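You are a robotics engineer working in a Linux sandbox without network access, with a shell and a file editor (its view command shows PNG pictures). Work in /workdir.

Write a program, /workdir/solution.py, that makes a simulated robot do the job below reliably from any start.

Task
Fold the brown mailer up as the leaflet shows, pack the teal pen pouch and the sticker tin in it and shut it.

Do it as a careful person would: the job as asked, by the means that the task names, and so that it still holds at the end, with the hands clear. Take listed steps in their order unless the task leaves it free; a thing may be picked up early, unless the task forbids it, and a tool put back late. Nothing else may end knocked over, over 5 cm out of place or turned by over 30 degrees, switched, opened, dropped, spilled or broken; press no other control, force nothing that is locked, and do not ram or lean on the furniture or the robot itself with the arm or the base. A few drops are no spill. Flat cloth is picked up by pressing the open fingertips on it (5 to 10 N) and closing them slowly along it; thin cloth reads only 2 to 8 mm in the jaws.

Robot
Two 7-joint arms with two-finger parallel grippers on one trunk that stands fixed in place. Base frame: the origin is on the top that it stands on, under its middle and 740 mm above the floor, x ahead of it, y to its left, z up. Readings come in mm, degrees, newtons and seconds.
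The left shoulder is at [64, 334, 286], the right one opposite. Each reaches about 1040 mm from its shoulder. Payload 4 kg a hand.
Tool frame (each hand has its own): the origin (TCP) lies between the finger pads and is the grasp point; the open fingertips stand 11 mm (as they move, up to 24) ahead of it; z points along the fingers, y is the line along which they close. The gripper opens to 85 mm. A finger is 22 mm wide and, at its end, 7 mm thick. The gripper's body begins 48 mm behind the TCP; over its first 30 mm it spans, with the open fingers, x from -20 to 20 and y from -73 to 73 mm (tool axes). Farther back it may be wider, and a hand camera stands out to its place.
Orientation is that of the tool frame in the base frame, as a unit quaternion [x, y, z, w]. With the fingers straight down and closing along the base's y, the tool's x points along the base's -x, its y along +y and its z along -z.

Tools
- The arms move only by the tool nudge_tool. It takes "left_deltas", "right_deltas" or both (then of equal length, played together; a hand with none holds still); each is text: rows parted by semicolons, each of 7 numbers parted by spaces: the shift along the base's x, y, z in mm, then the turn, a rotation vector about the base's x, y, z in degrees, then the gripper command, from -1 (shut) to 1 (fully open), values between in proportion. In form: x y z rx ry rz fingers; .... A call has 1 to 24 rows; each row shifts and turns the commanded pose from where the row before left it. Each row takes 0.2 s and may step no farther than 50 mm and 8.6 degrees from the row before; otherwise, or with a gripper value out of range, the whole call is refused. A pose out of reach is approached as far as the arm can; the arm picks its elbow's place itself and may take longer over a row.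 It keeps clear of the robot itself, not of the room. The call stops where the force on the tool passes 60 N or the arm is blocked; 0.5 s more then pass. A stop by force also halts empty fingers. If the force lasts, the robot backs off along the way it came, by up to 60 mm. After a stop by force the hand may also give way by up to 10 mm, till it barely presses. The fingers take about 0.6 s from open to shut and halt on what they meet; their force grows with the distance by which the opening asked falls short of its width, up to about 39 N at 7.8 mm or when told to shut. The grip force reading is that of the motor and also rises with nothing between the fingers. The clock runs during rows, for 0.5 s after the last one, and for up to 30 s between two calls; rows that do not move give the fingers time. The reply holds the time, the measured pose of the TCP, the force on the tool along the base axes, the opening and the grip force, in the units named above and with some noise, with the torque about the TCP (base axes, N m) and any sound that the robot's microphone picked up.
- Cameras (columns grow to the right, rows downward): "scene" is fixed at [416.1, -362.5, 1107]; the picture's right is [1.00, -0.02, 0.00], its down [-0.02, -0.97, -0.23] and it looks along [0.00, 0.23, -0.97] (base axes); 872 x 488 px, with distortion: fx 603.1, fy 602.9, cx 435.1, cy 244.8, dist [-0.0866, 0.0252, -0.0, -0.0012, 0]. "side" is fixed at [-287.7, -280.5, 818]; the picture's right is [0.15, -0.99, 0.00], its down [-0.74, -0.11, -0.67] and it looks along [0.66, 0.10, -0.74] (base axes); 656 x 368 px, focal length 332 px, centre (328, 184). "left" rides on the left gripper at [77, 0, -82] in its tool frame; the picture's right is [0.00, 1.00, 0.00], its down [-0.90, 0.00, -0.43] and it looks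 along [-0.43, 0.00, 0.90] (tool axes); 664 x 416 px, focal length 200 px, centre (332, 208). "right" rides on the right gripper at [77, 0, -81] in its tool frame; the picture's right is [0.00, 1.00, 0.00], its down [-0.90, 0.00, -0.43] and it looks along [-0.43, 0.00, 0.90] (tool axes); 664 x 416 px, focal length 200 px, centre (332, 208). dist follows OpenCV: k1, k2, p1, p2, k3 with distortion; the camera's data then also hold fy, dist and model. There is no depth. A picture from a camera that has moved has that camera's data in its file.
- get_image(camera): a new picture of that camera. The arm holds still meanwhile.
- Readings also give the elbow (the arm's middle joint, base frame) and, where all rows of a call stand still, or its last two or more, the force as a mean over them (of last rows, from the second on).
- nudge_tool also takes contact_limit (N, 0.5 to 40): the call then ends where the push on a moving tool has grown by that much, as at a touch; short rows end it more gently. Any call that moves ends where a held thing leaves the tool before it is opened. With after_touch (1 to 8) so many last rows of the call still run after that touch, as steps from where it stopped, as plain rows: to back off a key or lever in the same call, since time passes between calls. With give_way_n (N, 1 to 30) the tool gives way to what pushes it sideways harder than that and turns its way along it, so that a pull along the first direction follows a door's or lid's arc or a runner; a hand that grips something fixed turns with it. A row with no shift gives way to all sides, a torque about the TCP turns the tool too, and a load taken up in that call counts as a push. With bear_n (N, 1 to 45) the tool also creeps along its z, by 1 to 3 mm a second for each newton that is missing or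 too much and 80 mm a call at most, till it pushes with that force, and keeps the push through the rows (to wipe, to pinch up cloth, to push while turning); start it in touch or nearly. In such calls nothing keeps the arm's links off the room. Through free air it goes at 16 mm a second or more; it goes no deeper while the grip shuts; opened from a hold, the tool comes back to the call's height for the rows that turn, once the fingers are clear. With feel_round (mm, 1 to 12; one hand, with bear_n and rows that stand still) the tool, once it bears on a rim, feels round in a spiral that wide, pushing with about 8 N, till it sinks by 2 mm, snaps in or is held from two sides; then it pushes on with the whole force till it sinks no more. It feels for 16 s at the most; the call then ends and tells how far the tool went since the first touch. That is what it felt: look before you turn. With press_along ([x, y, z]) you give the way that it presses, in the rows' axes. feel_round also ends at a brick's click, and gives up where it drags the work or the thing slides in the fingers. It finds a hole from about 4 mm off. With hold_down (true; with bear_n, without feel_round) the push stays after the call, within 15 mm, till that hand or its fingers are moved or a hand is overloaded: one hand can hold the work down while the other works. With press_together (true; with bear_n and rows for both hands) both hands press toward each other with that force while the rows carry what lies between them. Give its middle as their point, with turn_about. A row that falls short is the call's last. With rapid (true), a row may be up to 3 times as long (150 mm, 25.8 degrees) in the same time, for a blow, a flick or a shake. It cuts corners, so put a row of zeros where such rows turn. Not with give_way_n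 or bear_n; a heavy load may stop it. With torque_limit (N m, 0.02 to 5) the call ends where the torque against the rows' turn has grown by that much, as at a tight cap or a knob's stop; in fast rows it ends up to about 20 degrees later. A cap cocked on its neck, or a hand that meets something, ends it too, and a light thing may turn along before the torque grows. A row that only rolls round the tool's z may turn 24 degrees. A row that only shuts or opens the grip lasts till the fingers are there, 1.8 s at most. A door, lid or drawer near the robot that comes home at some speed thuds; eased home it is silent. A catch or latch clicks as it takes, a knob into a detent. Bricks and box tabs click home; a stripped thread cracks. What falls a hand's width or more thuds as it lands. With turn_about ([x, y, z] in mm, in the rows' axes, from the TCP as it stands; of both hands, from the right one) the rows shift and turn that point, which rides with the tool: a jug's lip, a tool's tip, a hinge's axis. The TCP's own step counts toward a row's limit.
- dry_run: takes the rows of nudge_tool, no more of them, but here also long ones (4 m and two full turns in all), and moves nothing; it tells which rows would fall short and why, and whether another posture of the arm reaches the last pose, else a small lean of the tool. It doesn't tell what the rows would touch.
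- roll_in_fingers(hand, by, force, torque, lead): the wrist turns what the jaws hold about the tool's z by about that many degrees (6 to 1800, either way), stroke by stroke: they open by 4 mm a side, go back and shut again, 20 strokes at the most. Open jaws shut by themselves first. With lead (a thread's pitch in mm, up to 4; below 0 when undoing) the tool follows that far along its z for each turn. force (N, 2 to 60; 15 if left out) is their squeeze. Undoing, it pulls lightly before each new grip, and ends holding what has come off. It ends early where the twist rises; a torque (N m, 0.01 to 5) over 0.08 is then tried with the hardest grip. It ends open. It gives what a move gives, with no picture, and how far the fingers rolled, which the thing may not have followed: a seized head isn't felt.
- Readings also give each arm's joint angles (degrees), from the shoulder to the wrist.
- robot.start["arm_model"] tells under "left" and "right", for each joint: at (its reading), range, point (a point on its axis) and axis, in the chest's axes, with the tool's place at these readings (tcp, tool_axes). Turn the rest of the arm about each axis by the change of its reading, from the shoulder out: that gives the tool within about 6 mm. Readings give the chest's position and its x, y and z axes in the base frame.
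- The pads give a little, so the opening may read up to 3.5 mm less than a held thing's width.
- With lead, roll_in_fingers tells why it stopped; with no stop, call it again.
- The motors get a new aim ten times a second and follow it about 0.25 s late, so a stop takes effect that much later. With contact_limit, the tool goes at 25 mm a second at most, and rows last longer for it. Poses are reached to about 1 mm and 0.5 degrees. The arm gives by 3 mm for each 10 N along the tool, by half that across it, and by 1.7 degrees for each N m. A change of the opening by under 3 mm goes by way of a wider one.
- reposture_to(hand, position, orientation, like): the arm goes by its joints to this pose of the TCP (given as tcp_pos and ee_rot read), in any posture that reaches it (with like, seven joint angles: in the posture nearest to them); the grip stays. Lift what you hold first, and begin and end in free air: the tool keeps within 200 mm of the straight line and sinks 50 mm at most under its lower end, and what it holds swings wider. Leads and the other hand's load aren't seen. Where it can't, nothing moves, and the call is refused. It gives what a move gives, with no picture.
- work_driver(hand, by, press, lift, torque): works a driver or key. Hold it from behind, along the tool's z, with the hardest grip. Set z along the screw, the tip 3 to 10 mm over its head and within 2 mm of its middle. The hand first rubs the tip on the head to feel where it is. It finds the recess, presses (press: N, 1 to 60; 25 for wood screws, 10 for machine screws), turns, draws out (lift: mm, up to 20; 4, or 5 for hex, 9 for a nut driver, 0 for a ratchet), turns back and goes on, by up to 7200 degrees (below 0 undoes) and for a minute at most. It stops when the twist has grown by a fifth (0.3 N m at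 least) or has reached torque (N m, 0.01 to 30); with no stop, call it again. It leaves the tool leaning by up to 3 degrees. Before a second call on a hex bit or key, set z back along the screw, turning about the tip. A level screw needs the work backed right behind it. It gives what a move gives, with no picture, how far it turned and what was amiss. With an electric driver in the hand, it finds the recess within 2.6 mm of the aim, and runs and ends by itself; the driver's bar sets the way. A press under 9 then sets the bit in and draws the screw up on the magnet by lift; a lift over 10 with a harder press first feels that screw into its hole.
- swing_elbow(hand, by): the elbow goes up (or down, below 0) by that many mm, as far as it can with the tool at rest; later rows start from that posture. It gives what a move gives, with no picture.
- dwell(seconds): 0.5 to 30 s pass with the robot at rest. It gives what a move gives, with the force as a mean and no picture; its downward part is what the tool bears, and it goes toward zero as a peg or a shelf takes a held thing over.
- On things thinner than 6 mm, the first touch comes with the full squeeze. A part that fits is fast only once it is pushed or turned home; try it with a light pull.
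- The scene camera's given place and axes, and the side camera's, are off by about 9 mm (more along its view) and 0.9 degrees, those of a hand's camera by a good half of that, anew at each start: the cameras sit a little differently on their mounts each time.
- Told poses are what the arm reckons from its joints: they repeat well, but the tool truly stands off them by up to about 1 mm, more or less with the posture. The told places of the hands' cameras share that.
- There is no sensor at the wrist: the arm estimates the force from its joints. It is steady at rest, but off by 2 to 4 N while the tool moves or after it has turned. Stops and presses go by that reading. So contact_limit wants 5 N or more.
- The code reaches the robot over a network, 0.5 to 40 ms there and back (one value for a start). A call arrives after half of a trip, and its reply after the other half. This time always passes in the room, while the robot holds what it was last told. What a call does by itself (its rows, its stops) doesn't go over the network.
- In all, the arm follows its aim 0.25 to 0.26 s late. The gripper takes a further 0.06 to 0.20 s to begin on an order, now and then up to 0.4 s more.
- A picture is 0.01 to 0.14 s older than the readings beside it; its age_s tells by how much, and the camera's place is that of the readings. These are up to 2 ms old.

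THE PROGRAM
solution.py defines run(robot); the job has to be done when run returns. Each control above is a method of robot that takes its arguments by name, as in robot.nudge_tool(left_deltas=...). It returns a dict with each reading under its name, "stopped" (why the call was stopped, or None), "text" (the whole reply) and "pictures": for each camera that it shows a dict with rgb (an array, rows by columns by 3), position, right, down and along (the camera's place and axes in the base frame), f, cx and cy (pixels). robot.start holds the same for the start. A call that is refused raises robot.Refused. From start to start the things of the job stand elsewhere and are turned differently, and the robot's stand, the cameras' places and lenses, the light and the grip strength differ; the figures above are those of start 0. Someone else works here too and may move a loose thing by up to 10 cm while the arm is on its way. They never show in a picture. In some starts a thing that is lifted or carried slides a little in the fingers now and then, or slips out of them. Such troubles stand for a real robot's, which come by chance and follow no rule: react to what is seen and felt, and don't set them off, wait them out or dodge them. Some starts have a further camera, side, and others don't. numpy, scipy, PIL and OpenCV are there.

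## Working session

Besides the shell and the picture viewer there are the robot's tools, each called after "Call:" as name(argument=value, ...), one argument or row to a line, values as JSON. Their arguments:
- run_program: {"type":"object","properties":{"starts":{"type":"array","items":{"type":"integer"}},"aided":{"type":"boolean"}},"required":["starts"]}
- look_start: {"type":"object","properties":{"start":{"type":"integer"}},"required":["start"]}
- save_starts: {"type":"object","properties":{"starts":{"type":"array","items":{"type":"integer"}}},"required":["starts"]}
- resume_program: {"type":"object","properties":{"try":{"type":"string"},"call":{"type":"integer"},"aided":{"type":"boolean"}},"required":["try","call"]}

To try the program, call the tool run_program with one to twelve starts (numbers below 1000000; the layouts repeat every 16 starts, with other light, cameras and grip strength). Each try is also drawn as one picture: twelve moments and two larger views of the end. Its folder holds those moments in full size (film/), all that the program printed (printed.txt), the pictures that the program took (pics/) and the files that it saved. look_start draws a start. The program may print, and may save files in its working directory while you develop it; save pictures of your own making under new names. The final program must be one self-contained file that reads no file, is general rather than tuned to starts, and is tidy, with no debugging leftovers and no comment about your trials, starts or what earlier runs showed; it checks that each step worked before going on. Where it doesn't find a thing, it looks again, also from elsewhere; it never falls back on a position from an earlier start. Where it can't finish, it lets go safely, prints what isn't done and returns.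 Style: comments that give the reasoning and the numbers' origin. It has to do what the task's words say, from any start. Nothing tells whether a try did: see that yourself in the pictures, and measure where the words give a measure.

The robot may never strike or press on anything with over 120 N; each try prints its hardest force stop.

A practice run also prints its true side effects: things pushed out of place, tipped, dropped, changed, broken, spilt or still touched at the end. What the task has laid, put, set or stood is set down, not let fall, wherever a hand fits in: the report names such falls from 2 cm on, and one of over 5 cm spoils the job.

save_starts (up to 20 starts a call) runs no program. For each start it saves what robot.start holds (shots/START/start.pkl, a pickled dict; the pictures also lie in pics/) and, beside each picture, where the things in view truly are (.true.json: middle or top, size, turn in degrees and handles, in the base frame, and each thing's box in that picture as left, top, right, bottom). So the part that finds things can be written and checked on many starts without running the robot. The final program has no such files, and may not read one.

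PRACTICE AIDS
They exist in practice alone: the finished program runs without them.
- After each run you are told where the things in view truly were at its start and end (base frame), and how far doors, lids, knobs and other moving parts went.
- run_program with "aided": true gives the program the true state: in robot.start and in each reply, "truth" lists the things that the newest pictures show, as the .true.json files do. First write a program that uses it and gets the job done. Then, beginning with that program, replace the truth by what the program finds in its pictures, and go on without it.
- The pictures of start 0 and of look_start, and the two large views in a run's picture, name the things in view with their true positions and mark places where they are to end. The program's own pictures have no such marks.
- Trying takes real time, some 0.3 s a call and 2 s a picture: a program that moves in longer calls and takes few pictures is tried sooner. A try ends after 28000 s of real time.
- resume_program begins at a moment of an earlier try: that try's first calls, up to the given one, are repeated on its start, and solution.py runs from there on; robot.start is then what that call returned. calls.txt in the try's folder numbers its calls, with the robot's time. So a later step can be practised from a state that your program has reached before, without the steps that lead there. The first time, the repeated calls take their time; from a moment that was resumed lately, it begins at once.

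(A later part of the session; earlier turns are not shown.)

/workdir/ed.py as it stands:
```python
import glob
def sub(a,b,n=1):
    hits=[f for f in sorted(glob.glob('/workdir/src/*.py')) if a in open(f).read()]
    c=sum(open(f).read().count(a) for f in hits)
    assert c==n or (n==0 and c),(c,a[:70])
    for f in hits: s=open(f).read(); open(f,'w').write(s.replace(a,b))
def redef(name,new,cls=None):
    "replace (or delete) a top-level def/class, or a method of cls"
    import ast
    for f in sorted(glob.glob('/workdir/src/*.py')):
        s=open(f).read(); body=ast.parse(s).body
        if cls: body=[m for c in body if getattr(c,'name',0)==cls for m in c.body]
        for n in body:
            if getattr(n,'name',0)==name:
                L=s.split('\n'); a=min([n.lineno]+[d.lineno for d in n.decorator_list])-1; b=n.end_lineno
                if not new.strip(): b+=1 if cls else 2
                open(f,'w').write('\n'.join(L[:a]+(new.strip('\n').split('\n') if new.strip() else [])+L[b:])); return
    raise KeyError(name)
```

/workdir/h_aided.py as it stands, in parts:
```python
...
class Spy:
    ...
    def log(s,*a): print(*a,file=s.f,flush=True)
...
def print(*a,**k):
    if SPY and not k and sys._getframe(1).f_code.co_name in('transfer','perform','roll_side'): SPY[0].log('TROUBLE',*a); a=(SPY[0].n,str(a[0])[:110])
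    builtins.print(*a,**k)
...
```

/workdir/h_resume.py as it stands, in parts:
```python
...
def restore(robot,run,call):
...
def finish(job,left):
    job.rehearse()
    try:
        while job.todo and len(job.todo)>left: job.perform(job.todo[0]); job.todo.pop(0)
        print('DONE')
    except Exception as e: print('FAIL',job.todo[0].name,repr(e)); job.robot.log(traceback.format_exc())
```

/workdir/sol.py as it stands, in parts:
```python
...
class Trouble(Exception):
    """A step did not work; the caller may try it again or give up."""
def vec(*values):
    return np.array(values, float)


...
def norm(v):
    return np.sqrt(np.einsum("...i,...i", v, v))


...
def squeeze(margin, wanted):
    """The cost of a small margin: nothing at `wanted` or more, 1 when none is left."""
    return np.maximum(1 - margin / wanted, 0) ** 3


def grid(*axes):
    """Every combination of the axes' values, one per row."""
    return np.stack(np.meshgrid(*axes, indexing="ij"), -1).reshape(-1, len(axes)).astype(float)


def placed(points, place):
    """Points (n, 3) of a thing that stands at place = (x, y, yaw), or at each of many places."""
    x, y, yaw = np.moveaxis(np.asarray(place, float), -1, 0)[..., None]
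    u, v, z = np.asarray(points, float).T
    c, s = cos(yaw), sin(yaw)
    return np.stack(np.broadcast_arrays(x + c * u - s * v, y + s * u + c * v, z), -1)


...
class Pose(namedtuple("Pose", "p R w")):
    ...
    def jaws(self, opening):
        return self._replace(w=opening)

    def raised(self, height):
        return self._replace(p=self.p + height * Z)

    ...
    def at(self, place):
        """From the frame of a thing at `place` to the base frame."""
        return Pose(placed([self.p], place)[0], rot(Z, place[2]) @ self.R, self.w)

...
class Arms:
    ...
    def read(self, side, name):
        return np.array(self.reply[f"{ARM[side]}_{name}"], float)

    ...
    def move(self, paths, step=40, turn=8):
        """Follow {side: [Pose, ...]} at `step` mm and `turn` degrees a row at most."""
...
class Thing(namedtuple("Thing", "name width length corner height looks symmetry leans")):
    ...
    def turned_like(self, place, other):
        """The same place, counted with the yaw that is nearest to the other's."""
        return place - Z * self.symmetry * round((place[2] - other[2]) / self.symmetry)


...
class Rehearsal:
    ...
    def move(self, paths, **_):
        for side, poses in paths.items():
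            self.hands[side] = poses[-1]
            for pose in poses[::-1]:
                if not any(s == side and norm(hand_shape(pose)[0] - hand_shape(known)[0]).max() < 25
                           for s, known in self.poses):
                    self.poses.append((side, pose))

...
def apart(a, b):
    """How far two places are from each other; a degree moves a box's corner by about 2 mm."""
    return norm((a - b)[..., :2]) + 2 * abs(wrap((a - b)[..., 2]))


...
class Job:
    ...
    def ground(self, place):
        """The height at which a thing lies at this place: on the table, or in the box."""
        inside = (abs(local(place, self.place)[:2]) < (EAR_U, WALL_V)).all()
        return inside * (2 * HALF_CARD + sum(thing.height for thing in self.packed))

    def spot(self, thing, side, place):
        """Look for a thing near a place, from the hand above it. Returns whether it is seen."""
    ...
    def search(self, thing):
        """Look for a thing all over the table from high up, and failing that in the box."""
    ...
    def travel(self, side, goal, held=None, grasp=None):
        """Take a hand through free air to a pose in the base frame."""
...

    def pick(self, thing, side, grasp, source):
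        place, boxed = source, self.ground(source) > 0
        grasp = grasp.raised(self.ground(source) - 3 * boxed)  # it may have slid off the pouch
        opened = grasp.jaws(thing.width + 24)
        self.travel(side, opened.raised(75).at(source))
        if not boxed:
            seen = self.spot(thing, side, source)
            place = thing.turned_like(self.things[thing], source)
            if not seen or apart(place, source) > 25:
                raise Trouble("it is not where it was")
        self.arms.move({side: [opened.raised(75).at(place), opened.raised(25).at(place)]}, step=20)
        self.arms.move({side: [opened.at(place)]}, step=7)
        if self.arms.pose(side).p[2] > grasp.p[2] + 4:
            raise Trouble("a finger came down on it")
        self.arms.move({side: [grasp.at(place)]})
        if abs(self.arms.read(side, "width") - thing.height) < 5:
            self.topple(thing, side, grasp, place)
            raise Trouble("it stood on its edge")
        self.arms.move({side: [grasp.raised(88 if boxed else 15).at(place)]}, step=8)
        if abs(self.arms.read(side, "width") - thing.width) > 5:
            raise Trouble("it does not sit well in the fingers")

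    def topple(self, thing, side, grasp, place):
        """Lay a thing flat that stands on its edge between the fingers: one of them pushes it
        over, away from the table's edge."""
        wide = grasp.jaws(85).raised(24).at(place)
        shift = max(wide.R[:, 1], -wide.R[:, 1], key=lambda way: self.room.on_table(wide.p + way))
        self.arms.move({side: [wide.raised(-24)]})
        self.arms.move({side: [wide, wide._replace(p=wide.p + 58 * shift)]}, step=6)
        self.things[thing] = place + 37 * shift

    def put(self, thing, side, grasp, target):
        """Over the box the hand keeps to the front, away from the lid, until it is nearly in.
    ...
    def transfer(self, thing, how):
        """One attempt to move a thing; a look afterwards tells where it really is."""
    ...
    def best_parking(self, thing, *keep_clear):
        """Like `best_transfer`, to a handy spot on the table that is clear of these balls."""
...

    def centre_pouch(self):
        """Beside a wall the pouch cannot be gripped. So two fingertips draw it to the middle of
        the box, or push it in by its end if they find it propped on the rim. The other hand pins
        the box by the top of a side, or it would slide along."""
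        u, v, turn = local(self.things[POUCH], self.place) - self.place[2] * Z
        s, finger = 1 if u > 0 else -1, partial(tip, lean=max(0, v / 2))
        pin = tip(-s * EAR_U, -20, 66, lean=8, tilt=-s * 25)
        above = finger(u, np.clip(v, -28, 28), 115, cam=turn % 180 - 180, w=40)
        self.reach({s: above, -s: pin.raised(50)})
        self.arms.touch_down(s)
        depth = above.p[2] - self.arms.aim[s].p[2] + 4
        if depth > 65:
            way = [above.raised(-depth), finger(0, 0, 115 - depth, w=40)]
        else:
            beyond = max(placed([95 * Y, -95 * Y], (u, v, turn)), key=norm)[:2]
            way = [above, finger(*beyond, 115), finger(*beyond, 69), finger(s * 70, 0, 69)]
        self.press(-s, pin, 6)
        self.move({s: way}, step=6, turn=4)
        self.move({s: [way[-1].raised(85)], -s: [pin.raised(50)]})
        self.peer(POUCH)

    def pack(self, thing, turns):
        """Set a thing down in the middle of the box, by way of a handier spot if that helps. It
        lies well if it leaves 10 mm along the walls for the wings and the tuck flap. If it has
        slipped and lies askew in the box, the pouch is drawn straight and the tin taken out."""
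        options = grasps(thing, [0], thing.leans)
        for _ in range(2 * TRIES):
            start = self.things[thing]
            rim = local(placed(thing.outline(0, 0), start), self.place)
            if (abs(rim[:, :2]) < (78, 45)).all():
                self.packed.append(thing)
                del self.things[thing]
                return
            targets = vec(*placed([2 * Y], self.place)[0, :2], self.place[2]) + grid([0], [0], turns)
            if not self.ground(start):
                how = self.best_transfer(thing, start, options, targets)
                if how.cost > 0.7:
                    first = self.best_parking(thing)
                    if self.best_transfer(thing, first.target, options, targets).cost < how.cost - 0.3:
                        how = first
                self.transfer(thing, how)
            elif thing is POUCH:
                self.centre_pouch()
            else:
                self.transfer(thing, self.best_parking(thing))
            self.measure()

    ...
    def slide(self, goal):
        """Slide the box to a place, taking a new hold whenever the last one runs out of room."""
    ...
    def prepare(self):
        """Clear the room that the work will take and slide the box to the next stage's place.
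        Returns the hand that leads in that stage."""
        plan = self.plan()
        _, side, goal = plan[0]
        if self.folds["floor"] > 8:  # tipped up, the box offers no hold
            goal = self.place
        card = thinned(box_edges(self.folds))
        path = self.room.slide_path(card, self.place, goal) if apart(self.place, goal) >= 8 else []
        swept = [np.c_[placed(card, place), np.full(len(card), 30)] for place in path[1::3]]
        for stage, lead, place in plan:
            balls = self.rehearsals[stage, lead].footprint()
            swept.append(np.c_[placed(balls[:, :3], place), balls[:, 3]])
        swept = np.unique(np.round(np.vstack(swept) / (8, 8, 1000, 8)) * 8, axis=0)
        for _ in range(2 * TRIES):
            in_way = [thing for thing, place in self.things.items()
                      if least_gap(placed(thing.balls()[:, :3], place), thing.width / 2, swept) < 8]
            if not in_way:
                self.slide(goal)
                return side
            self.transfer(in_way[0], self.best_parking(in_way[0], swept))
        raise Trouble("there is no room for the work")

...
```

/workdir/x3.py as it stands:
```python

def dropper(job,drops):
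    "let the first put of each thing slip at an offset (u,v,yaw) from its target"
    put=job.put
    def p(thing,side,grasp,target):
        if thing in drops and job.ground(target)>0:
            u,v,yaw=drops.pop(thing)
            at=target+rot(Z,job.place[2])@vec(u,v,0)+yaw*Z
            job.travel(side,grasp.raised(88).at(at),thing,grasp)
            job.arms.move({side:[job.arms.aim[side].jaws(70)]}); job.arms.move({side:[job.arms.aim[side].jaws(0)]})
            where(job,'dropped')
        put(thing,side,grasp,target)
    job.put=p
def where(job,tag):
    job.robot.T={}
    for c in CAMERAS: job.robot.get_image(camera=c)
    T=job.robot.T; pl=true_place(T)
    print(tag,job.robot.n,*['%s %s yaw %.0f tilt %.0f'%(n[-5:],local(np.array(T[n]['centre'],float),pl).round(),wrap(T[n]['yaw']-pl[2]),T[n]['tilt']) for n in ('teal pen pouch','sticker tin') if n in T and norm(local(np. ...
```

```bash
cd /workdir; cat > e.py <<'E'
from ed import *
redef('pick','''
    def pick(self, thing, side, grasp, source):
        """Take hold of a thing. Someone may move it while the hand is on its way, so the hand
        looks twice as it comes down, and feels whether a finger lands on it."""
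        def look_again():
            seen = boxed or self.spot(thing, side, source)
            now = thing.turned_like(self.things[thing], source)
            if apart(now, source) > 25:
                raise Trouble("it has been moved")
            return seen, now

        boxed = self.ground(source) > 0
        grasp = grasp.raised(self.ground(source) - 3 * boxed)  # it may have slid off the pouch
        opened = grasp.jaws(thing.width + 24)
        self.travel(side, opened.raised(75).at(source))
        seen, place = look_again()
        if not seen:
            raise Trouble("it is not where it was")
        self.arms.move({side: [opened.raised(75).at(place), opened.raised(25).at(place)]}, step=20)
        look_again()
        force = self.arms.read(side, "wrist_force")[2]
        self.arms.move({side: [opened.at(place)]}, step=7)
        if self.arms.read(side, "wrist_force")[2] > force + 5:
            raise Trouble("a finger came down on it")
        self.arms.move({side: [grasp.at(place)]})
        if abs(self.arms.read(side, "width") - thing.height) < 5:
            self.topple(thing, side, grasp, place)
            raise Trouble("it stood on its edge")
        self.arms.move({side: [grasp.raised(70 if boxed else 15).at(place)]}, step=8)
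        if abs(self.arms.read(side, "width") - thing.width) > 5:
            raise Trouble("it does not sit well in the fingers")
''',cls='Job')
sub('''    def centre_pouch(self):
''','''    def make_room(self, thing):
        """Slide the box away from a thing that has come to lie too near it to be gripped."""
        distance = norm((self.places - self.things[thing])[:, :2])
        near = norm((self.place - self.things[thing])[:2]) < 280
        if self.locked and near and self.best_parking(thing).cost > 1:
            cost = (self.costs[self.todo[0], self.todo[0].sides[0]] + 3 * squeeze(distance - 200, 150)
                    + apart(self.places, self.place) / 300)
            self.slide(self.places[cost.argmin()])

    def centre_pouch(self):
''')
sub('''            targets = vec(*placed([2 * Y], self.place)[0, :2], self.place[2]) + grid([0], [0], turns)
            if not self.ground(start):
''','''            if not self.ground(start):
                self.make_room(thing)
                targets = placed([2 * Y], self.place) + grid([0], [0], self.place[2] + vec(*turns))
''')
sub('''            self.transfer(in_way[0], self.best_parking(in_way[0], swept))
''','''            self.make_room(in_way[0])
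            self.transfer(in_way[0], self.best_parking(in_way[0], swept))
''')
sub('''            in_way = [thing for thing, place in self.things.items()
                      if least_gap''','''            in_way = [thing for thing, place in self.things.items() if not (self.locked and self.ground(place))
                      and least_gap''')
E
python3 e.py; ls runs/068_start603/state*; cat > q.py <<'E'
import re,glob,numpy as np
D=[]
for f in glob.glob('runs/06[08]*/log.txt')+glob.glob('runs/05[49]*/log.txt'):
    L=[l for l in open(f) if 'transfer>pick' in l or 'go_to' in l]
    for p,a,b in zip(L,L[1:],L[2:]):
        if 'go_to' in p and 'pick' in a and 'pick' in b:
            F=[int(re.search(r'\*\[[^\]]*\] F\[\S+ \S+ (\S+)\]',l)[1]) for l in (a,b)]; D.append(F[1]-F[0])
print(np.unique(D,return_counts=True))
E
python3 q.py
```

```text
runs/068_start603/state006.pkl
runs/068_start603/state043.pkl
runs/068_start603/state066.pkl
runs/068_start603/state089.pkl
runs/068_start603/state112.pkl
runs/068_start603/state208.pkl
runs/068_start603/state270.pkl
runs/068_start603/state391.pkl
runs/068_start603/state566.pkl
(array([-3, -2, -1,  0,  1,  2,  3,  8]), array([ 1, 11, 24, 73, 36,  5,  4,  1]))
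```

```bash
cd /workdir; cat > y3.py <<'E'
def run(robot):
    job=restore(robot,'068_start603',270); finish(job,3); where(job,'end')
E
./mk h_aided.py h_resume.py x3.py y3.py; python3 -c "import solution"
```

```text
(no output)
```

Call:
resume_program(
  try="068_start603",
  call=270,
  aided=true,
)

```text
start 603: the program ran to its end; ended at 552 s after 86 calls; force stops 0; side effects: none; picture: runs/069_start603/film.png
truly, at the start (base frame, mm): brown mailer middle [254.0, -154.0, 2.0], turned 115.0 degrees; teal pen pouch middle [228.0, -517.0, 11.0], turned -48.0 degrees; brown mailer inside top [250.0, -155.0, 3.0], turned 115.0 degrees; sticker tin middle [145.0, 171.0, 9.0], turned 133.0 degrees; brown mailer front wall middle [333.0, -117.0, 2.0], turned to 0.0 degrees (shut 90.0, open 0.0); brown mailer right front ear middle [282.0, -8.0, 2.0], turned to -0.0 degrees (shut 90.0, open 0.0); brown mailer left front ear middle [382.0, -226.0, 2.0], turned to -0.0 degrees (shut 90.0, open 0.0); brown mailer left inner wall middle [337.0, -334.0, 2.0], turned to 0.0 degrees (shut 90.0, open 0.0); brown mailer left wall top middle [323.0, -303.0, 2.0], turned to 0.0 degrees (shut 90.0, open 0.0)
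truly, at the end (base frame, mm): brown mailer middle [309.0, -143.0, 2.0], turned 100.0 degrees; teal pen pouch middle [304.0, -145.0, 14.0], turned 10.0 degrees; brown mailer inside top [305.0, -144.0, 3.0], turned 100.0 degrees; sticker tin middle [308.0, -144.0, 34.0], turned -127.0 degrees; brown mailer front wall middle [368.0, -133.0, 33.0], turned to 84.3 degrees (shut 90.0, open 0.0); brown mailer left lid wing middle [259.0, -264.0, 119.0], turned to 0.3 degrees (shut 90.0, open 0.0); brown mailer left wall top middle [325.0, -237.0, 64.0], turned to 91.8 degrees (shut 90.0, open 0.0); brown mailer lid middle [240.0, -155.0, 119.0], turned to -1.6 degrees (shut 90.0, open 0.0); brown mailer right wall top middle [292.0, -49.0, 64.0], turned to 91.9 degrees (shut 90.0, open 0.0); brown mailer back wall middle [250.0, -153.0, 33.0], turned to 84.3 degrees (shut 90.0, open 0.0); brown mailer left outer wall middle [326.0, -240.0, 33.0], turned to 89.5 degrees (shut 90.0, open 0.0); brown mailer left front ear middle [359.0, -231.0, 34.0], turned to 89.4 degrees (shut 90.0, open 0.0); brown mailer right front ear middle [326.0, -43.0, 34.0], turned to 89.4 degrees (shut 90.0, open 0.0); brown mailer left inner wall middle [325.0, -233.0, 33.0], turned to 87.6 degrees (shut 90.0, open 0.0); brown mailer right inner wall middle [293.0, -53.0, 33.0], turned to 87.5 degrees (shut 90.0, open 0.0); brown mailer left back ear middle [291.0, -243.0, 34.0], turned to 89.4 degrees (shut 90.0, open 0.0)
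truly, parts that move: brown mailer front wall turns from 90 (shut) to 0 (open) degrees: 0 at the start, -0.1 to 148.3 on the way, 84.3 at the end; brown mailer right front ear turns from 90 (shut) to 0 (open) degrees: -0 at the start, -33.8 to 149.1 on the way, 89.4 at the end; brown mailer left front ear turns from 90 (shut) to 0 (open) degrees: -0 at the start, -33.8 to 150.7 on the way, 89.4 at the end; brown mailer left inner wall turns from 90 (shut) to 0 (open) degrees: 0 at the start, 0 to 110 on the way, 87.6 at the end; brown mailer left wall top turns from 90 (shut) to 0 (open) degrees: 0 at the start, 0 to 94.9 on the way, 91.8 at the end; brown mailer left outer wall turns from 90 (shut) to 0 (open) degrees: -0 at the start, -0 to 90.4 on the way, 89.5 at the end; brown mailer left back ear turns from 90 (shut) to 0 (open) degrees: 0 at the start, 0 to 169.5 on the way, 89.4 at the end; brown mailer back wall turns from 90 (shut) to 0 (open) degrees: -0 at the start, -0 to 87.8 on the way, 84.3 at the end
280 pen pouch: it has been moved
DONE
end 356 pouch [-1.  5. 14.] yaw -90 tilt 0 r tin [-1.  1. 34.] yaw 133 tilt 0
```

```bash
cd /workdir; grep -vE "reposture|go_to" runs/069_start603/log.txt | cut -c1-170 | head -70
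```

```text
===== pack the pen pouch
PLAN +1[ 311 -142  100] +1 -1 -1 -1
LOOK 1 [ 311 -142  100] moved 0 err [ 0.2  0.  -0. ] fe+=90(90) be+=90(90) o+=90(90) t+=93(90) i+=86(90) fe-=90(90) be-=90(90) o-=90(90) t-=94(90) i-=86(90)
TRANSFER pouch 0.4 -1 y-4 lean12 [ 230 -514  132] [ 309 -142  190]
SIGHT 2 pen pouch True expected [ 230. -514.  132.] seen [ 229. -514.  131.] true ([223.0, -510.0, 11.0], -49.0, 0)
279 475s transfer>pick l[238 -157 260] F[1 3 -6] w40 r*[-351 146 37] F[-2 2 4] w77
SIGHT 3 pen pouch True expected [ 229. -514.  131.] seen [ 192. -456.  113.] true ([187.0, -454.0, 11.0], -67.0, 0)
TROUBLE pen pouch: it has been moved
281 476s transfer>let_go l[238 -157 260] F[1 2 -5] w40 r*[-351 145 40] F[-2 2 5] w85
282 477s transfer>let_go l[238 -157 260] F[3 2 -6] w40 r*[-344 133 108] F[-3 3 2] w85
LOOK 5 [ 311 -142  100] moved 1 err [-0.1  0.7 -0.2] 
TRANSFER pouch 0.4 -1 y-10 lean30 [ 192 -454  113] [ 290 -575  150]
289 482s transfer>pick l[238 -157 260] F[2 3 -6] w40 r*[-285 170 38] F[-2 2 3] w77
291 483s transfer>pick l[238 -157 260] F[2 2 -6] w40 r*[-285 170 13] F[-2 3 4] w77
292 485s transfer>pick l[238 -157 260] F[2 2 -6] w40 r*[-285 173 7] F[-2 3 4] w52
293 486s transfer>pick l[238 -157 260] F[2 2 -7] w40 r*[-286 173 23] F[-3 2 3] w52
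295 490s put>touch_down l[238 -157 260] F[3 2 -6] w40 r*[-423 96 8] F[-0 -0 0] w52
296 492s transfer>put l[238 -157 260] F[3 2 -6] w40 r*[-422 95 8] F[0 -0 1] w57
297 494s transfer>put l[238 -157 260] F[2 2 -5] w40 r*[-422 96 104] F[-1 0 0] w57
LOOK 9 [ 311 -142  100] moved 0 err [ 0.   0.7 -0.2] 
TRANSFER pouch 0.0 -1 y0 lean0 [ 291 -576  151] [ 309 -142  190]
304 499s transfer>pick l[238 -156 260] F[1 3 -4] w40 r*[-426 96 36] F[-1 -1 1] w76
306 500s transfer>pick l[238 -156 260] F[1 3 -5] w40 r*[-425 96 11] F[-1 -2 2] w76
307 502s transfer>pick l[238 -156 260] F[1 3 -5] w40 r*[-425 96 5] F[1 -1 2] w52
308 503s transfer>pick l[238 -156 260] F[1 4 -5] w40 r*[-426 96 20] F[0 -1 0] w52
LOOK 12 [ 312 -143  100] moved 1 err [ 0.1 -0.5 -0.2] front=89(89) back=85(86)
317 515s transfer>put l[239 -156 260] F[2 3 -6] w40 r*[1 2 18] F[3 -3 1] w52
318 517s transfer>put l[239 -156 260] F[1 3 -6] w40 r*[1 3 19] F[3 -2 1] w57
319 519s transfer>put l[239 -156 260] F[3 2 -6] w40 r*[1 -23 102] F[2 -1 0] w57
LOOK 14 [ 310 -143  100] moved 2 err [ 1.1 -0.1 -0.1] front=84(84)
LOOK 15 [ 310 -143  100] moved 0 err [ 1.2 -0.3 -0.1] 
===== pack the sticker tin
PLAN +1[ 310 -143   99] -1 -1 -1
LOOK 16 [ 309 -143  100] moved 2 err [0.1 0.3 0.3] 
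TRANSFER r tin 0.1 1 y-9 lean25 [145 170  -3] [ 307 -143  100]
334 535s transfer>pick l*[337 104 38] F[0 -0 -4] w74 r[-141 -9 130] F[-1 -1 2] w0
336 536s transfer>pick l*[337 105 14] F[1 1 -3] w74 r[-141 -9 130] F[-1 -1 2] w0
337 538s transfer>pick l*[339 104 8] F[1 1 -4] w50 r[-141 -9 130] F[-0 -1 2] w0
338 539s transfer>pick l*[339 104 23] F[2 1 -4] w50 r[-141 -9 130] F[-0 -1 2] w0
LOOK 19 [ 309 -143  100] moved 1 err [ 0.2  0.1 -0.1] 
344 548s transfer>put l*[-0 2 33] F[0 2 -2] w50 r[-141 -10 130] F[-0 -2 2] w0
345 549s transfer>put l*[0 2 33] F[1 3 -5] w55 r[-141 -10 130] F[-0 -2 2] w0
346 551s transfer>put l*[0 -24 103] F[-0 2 -7] w55 r[-141 -10 130] F[-0 -2 2] w0
LOOK 21 [ 309 -143  100] moved 0 err [ 0.6  0.2 -0.1] 
LOOK 22 [ 309 -143  100] moved 0 err [ 0.5  0.2 -0.1] 
```

```bash
cd /workdir && ls && wc -l src/*.py && awk 'length>105 {print FILENAME": "FNR": "length}' src/*.py && cat mk && cat y3.py && cat x3.py && cat h_resume.py
```

```text
__pycache__
cal.py
data.py
dev.py
e.py
ed.py
el.py
fake.py
fb.py
film.py
fk
h_aided.py
h_resume.py
h_survey.py
kin.py
lg
lib.py
lo
mk
ov.py
pics
pics.py
pr
q.py
rooms.pkl
rooms2.pkl
rp.py
runs
shots
smoke.py
sol.py
solution.py
src
start0
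steps.py
stock.py
t1.py
t2.py
t3.py
tr.py
v
viz.py
x.py
x2.py
x3.py
y.py
y2.py
y3.py
   133 src/10_base.py
   105 src/20_blank.py
   244 src/30_arms.py
   257 src/40_vision.py
   206 src/45_track.py
   241 src/50_plan.py
   325 src/60_stages.py
   628 src/70_job.py
  2139 total
src/70_job.py: 411: 108
src/70_job.py: 575: 111
#!/bin/bash
# ./mk [hook.py] : join sources; solution.py = sol.py + hook
cd /workdir; cat src/*.py > sol.py; cat sol.py $@ > solution.py; python3 -c "import solution"
def run(robot):
    job=restore(robot,'068_start603',270); finish(job,3); where(job,'end')

def dropper(job,drops):
    "let the first put of each thing slip at an offset (u,v,yaw) from its target"
    put=job.put
    def p(thing,side,grasp,target):
        if thing in drops and job.ground(target)>0:
            u,v,yaw=drops.pop(thing)
            at=target+rot(Z,job.place[2])@vec(u,v,0)+yaw*Z
            job.travel(side,grasp.raised(88).at(at),thing,grasp)
            job.arms.move({side:[job.arms.aim[side].jaws(70)]}); job.arms.move({side:[job.arms.aim[side].jaws(0)]})
            where(job,'dropped')
        put(thing,side,grasp,target)
    job.put=p
def where(job,tag):
    job.robot.T={}
    for c in CAMERAS: job.robot.get_image(camera=c)
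    T=job.robot.T; pl=true_place(T)
    print(tag,job.robot.n,*['%s %s yaw %.0f tilt %.0f'%(n[-5:],local(np.array(T[n]['centre'],float),pl).round(),wrap(T[n]['yaw']-pl[2]),T[n]['tilt']) for n in ('teal pen pouch','sticker tin') if n in T and norm(local(np.array(T[n]['centre'],float),pl))<200])


import glob,os
def restore(robot,run,call):
    "a Dev job in the state of an earlier try"
    robot.start.setdefault('arm_model',pickle.load(open('/workdir/shots/0/start.pkl','rb'))['arm_model'])
    spy=Spy(robot); spy.n=call; job=spy.job=Dev(spy); d='/workdir/runs/'+run
    f=[f for f in sorted(glob.glob(d+'/state*.pkl')) if int(f[-7:-4])<=call][-1]
    n,vs,room,mounts,things,packed,left=pickle.load(open(f,'rb'))
    vars(job).update(vs); job.room=Room.__new__(Room); vars(job.room).update(room); vars(job.mounts).update(mounts)
    job.arms.wall_gap=job.room.wall_gap
    by={t.name:t for t in (POUCH,TIN)}; job.things={by[k]:v for k,v in things.items()}; job.packed=[by[k] for k in packed]; job.todo=STAGES[len(STAGES)-left:]
    job.locked={s for s in SIDES if job.folds['inner',s]==90}
    for s in SIDES:
        if job.arms.read(s,'width')<13: job.arms.aim[s]=job.arms.aim[s].jaws(0)
    return job
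def show(job,*names,cams=('scene',),save=None,tag='',adopt=False):
    "print true creases"
    spy=job.robot; spy.T={}
    for c in cams:
        r=spy.get_image(camera=c)
        if save is not None: cv2.imwrite('x%s_%s.png'%(save,c),r['pictures'][c]['rgb'][...,::-1])
    T=spy.T
    if adopt:
        job.place=true_place(T); job.folds.update({k:T[n]['now'] for k,n in TN.items() if n in T})
    print(spy.n,tag,' '.join('%s=%s'%(short(k),'%.0f'%T[TN[k]]['now'] if TN[k] in T else '?') for k in names),open('log.txt').read().strip().split('\n')[-1].split(' ',3)[-1][:150])
def verbose(job,names,cams):
    "print the true creases after every move"
    move=job.move
    def m(*a,**k): move(*a,**k); show(job,*names,cams=cams)
    job.move=m
def at(robot,RUN,CALL):
    job=restore(robot,RUN,CALL)
    import pickle
    L=[pickle.load(open(f,'rb')) for f in sorted(glob.glob('/workdir/runs/%s/look*.pkl'%RUN))]
    job.place=[l for l in L if l['n']>CALL][0]['place']
    return job
def fresh(robot,layout,left,things,packed):
    "a Dev job with a finished open box, from the truth"
    robot.start.setdefault('arm_model',pickle.load(open('/workdir/shots/0/start.pkl','rb'))['arm_model'])
    spy=Spy(robot); job=spy.job=Dev(spy); job.room=Room.__new__(Room); vars(job.room).update(vars(pickle.load(open('/workdir/rooms2.pkl','rb'))[layout][0])); job.arms.wall_gap=job.room.wall_gap
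    for c in CAMERAS: spy.get_image(camera=c)
    job.place=true_place(spy.T); job.folds.update(front=88,back=87); job.locked={1,-1}; job.todo=STAGES[len(STAGES)-left:]
    for s in SIDES: job.folds.update(dict.fromkeys(side_creases(s),90))
    job.things,job.packed=things,packed
    return job
def finish(job,left):
    job.rehearse()
    try:
        while job.todo and len(job.todo)>left: job.perform(job.todo[0]); job.todo.pop(0)
        print('DONE')
    except Exception as e: print('FAIL',job.todo[0].name,repr(e)); job.robot.log(traceback.format_exc())
```

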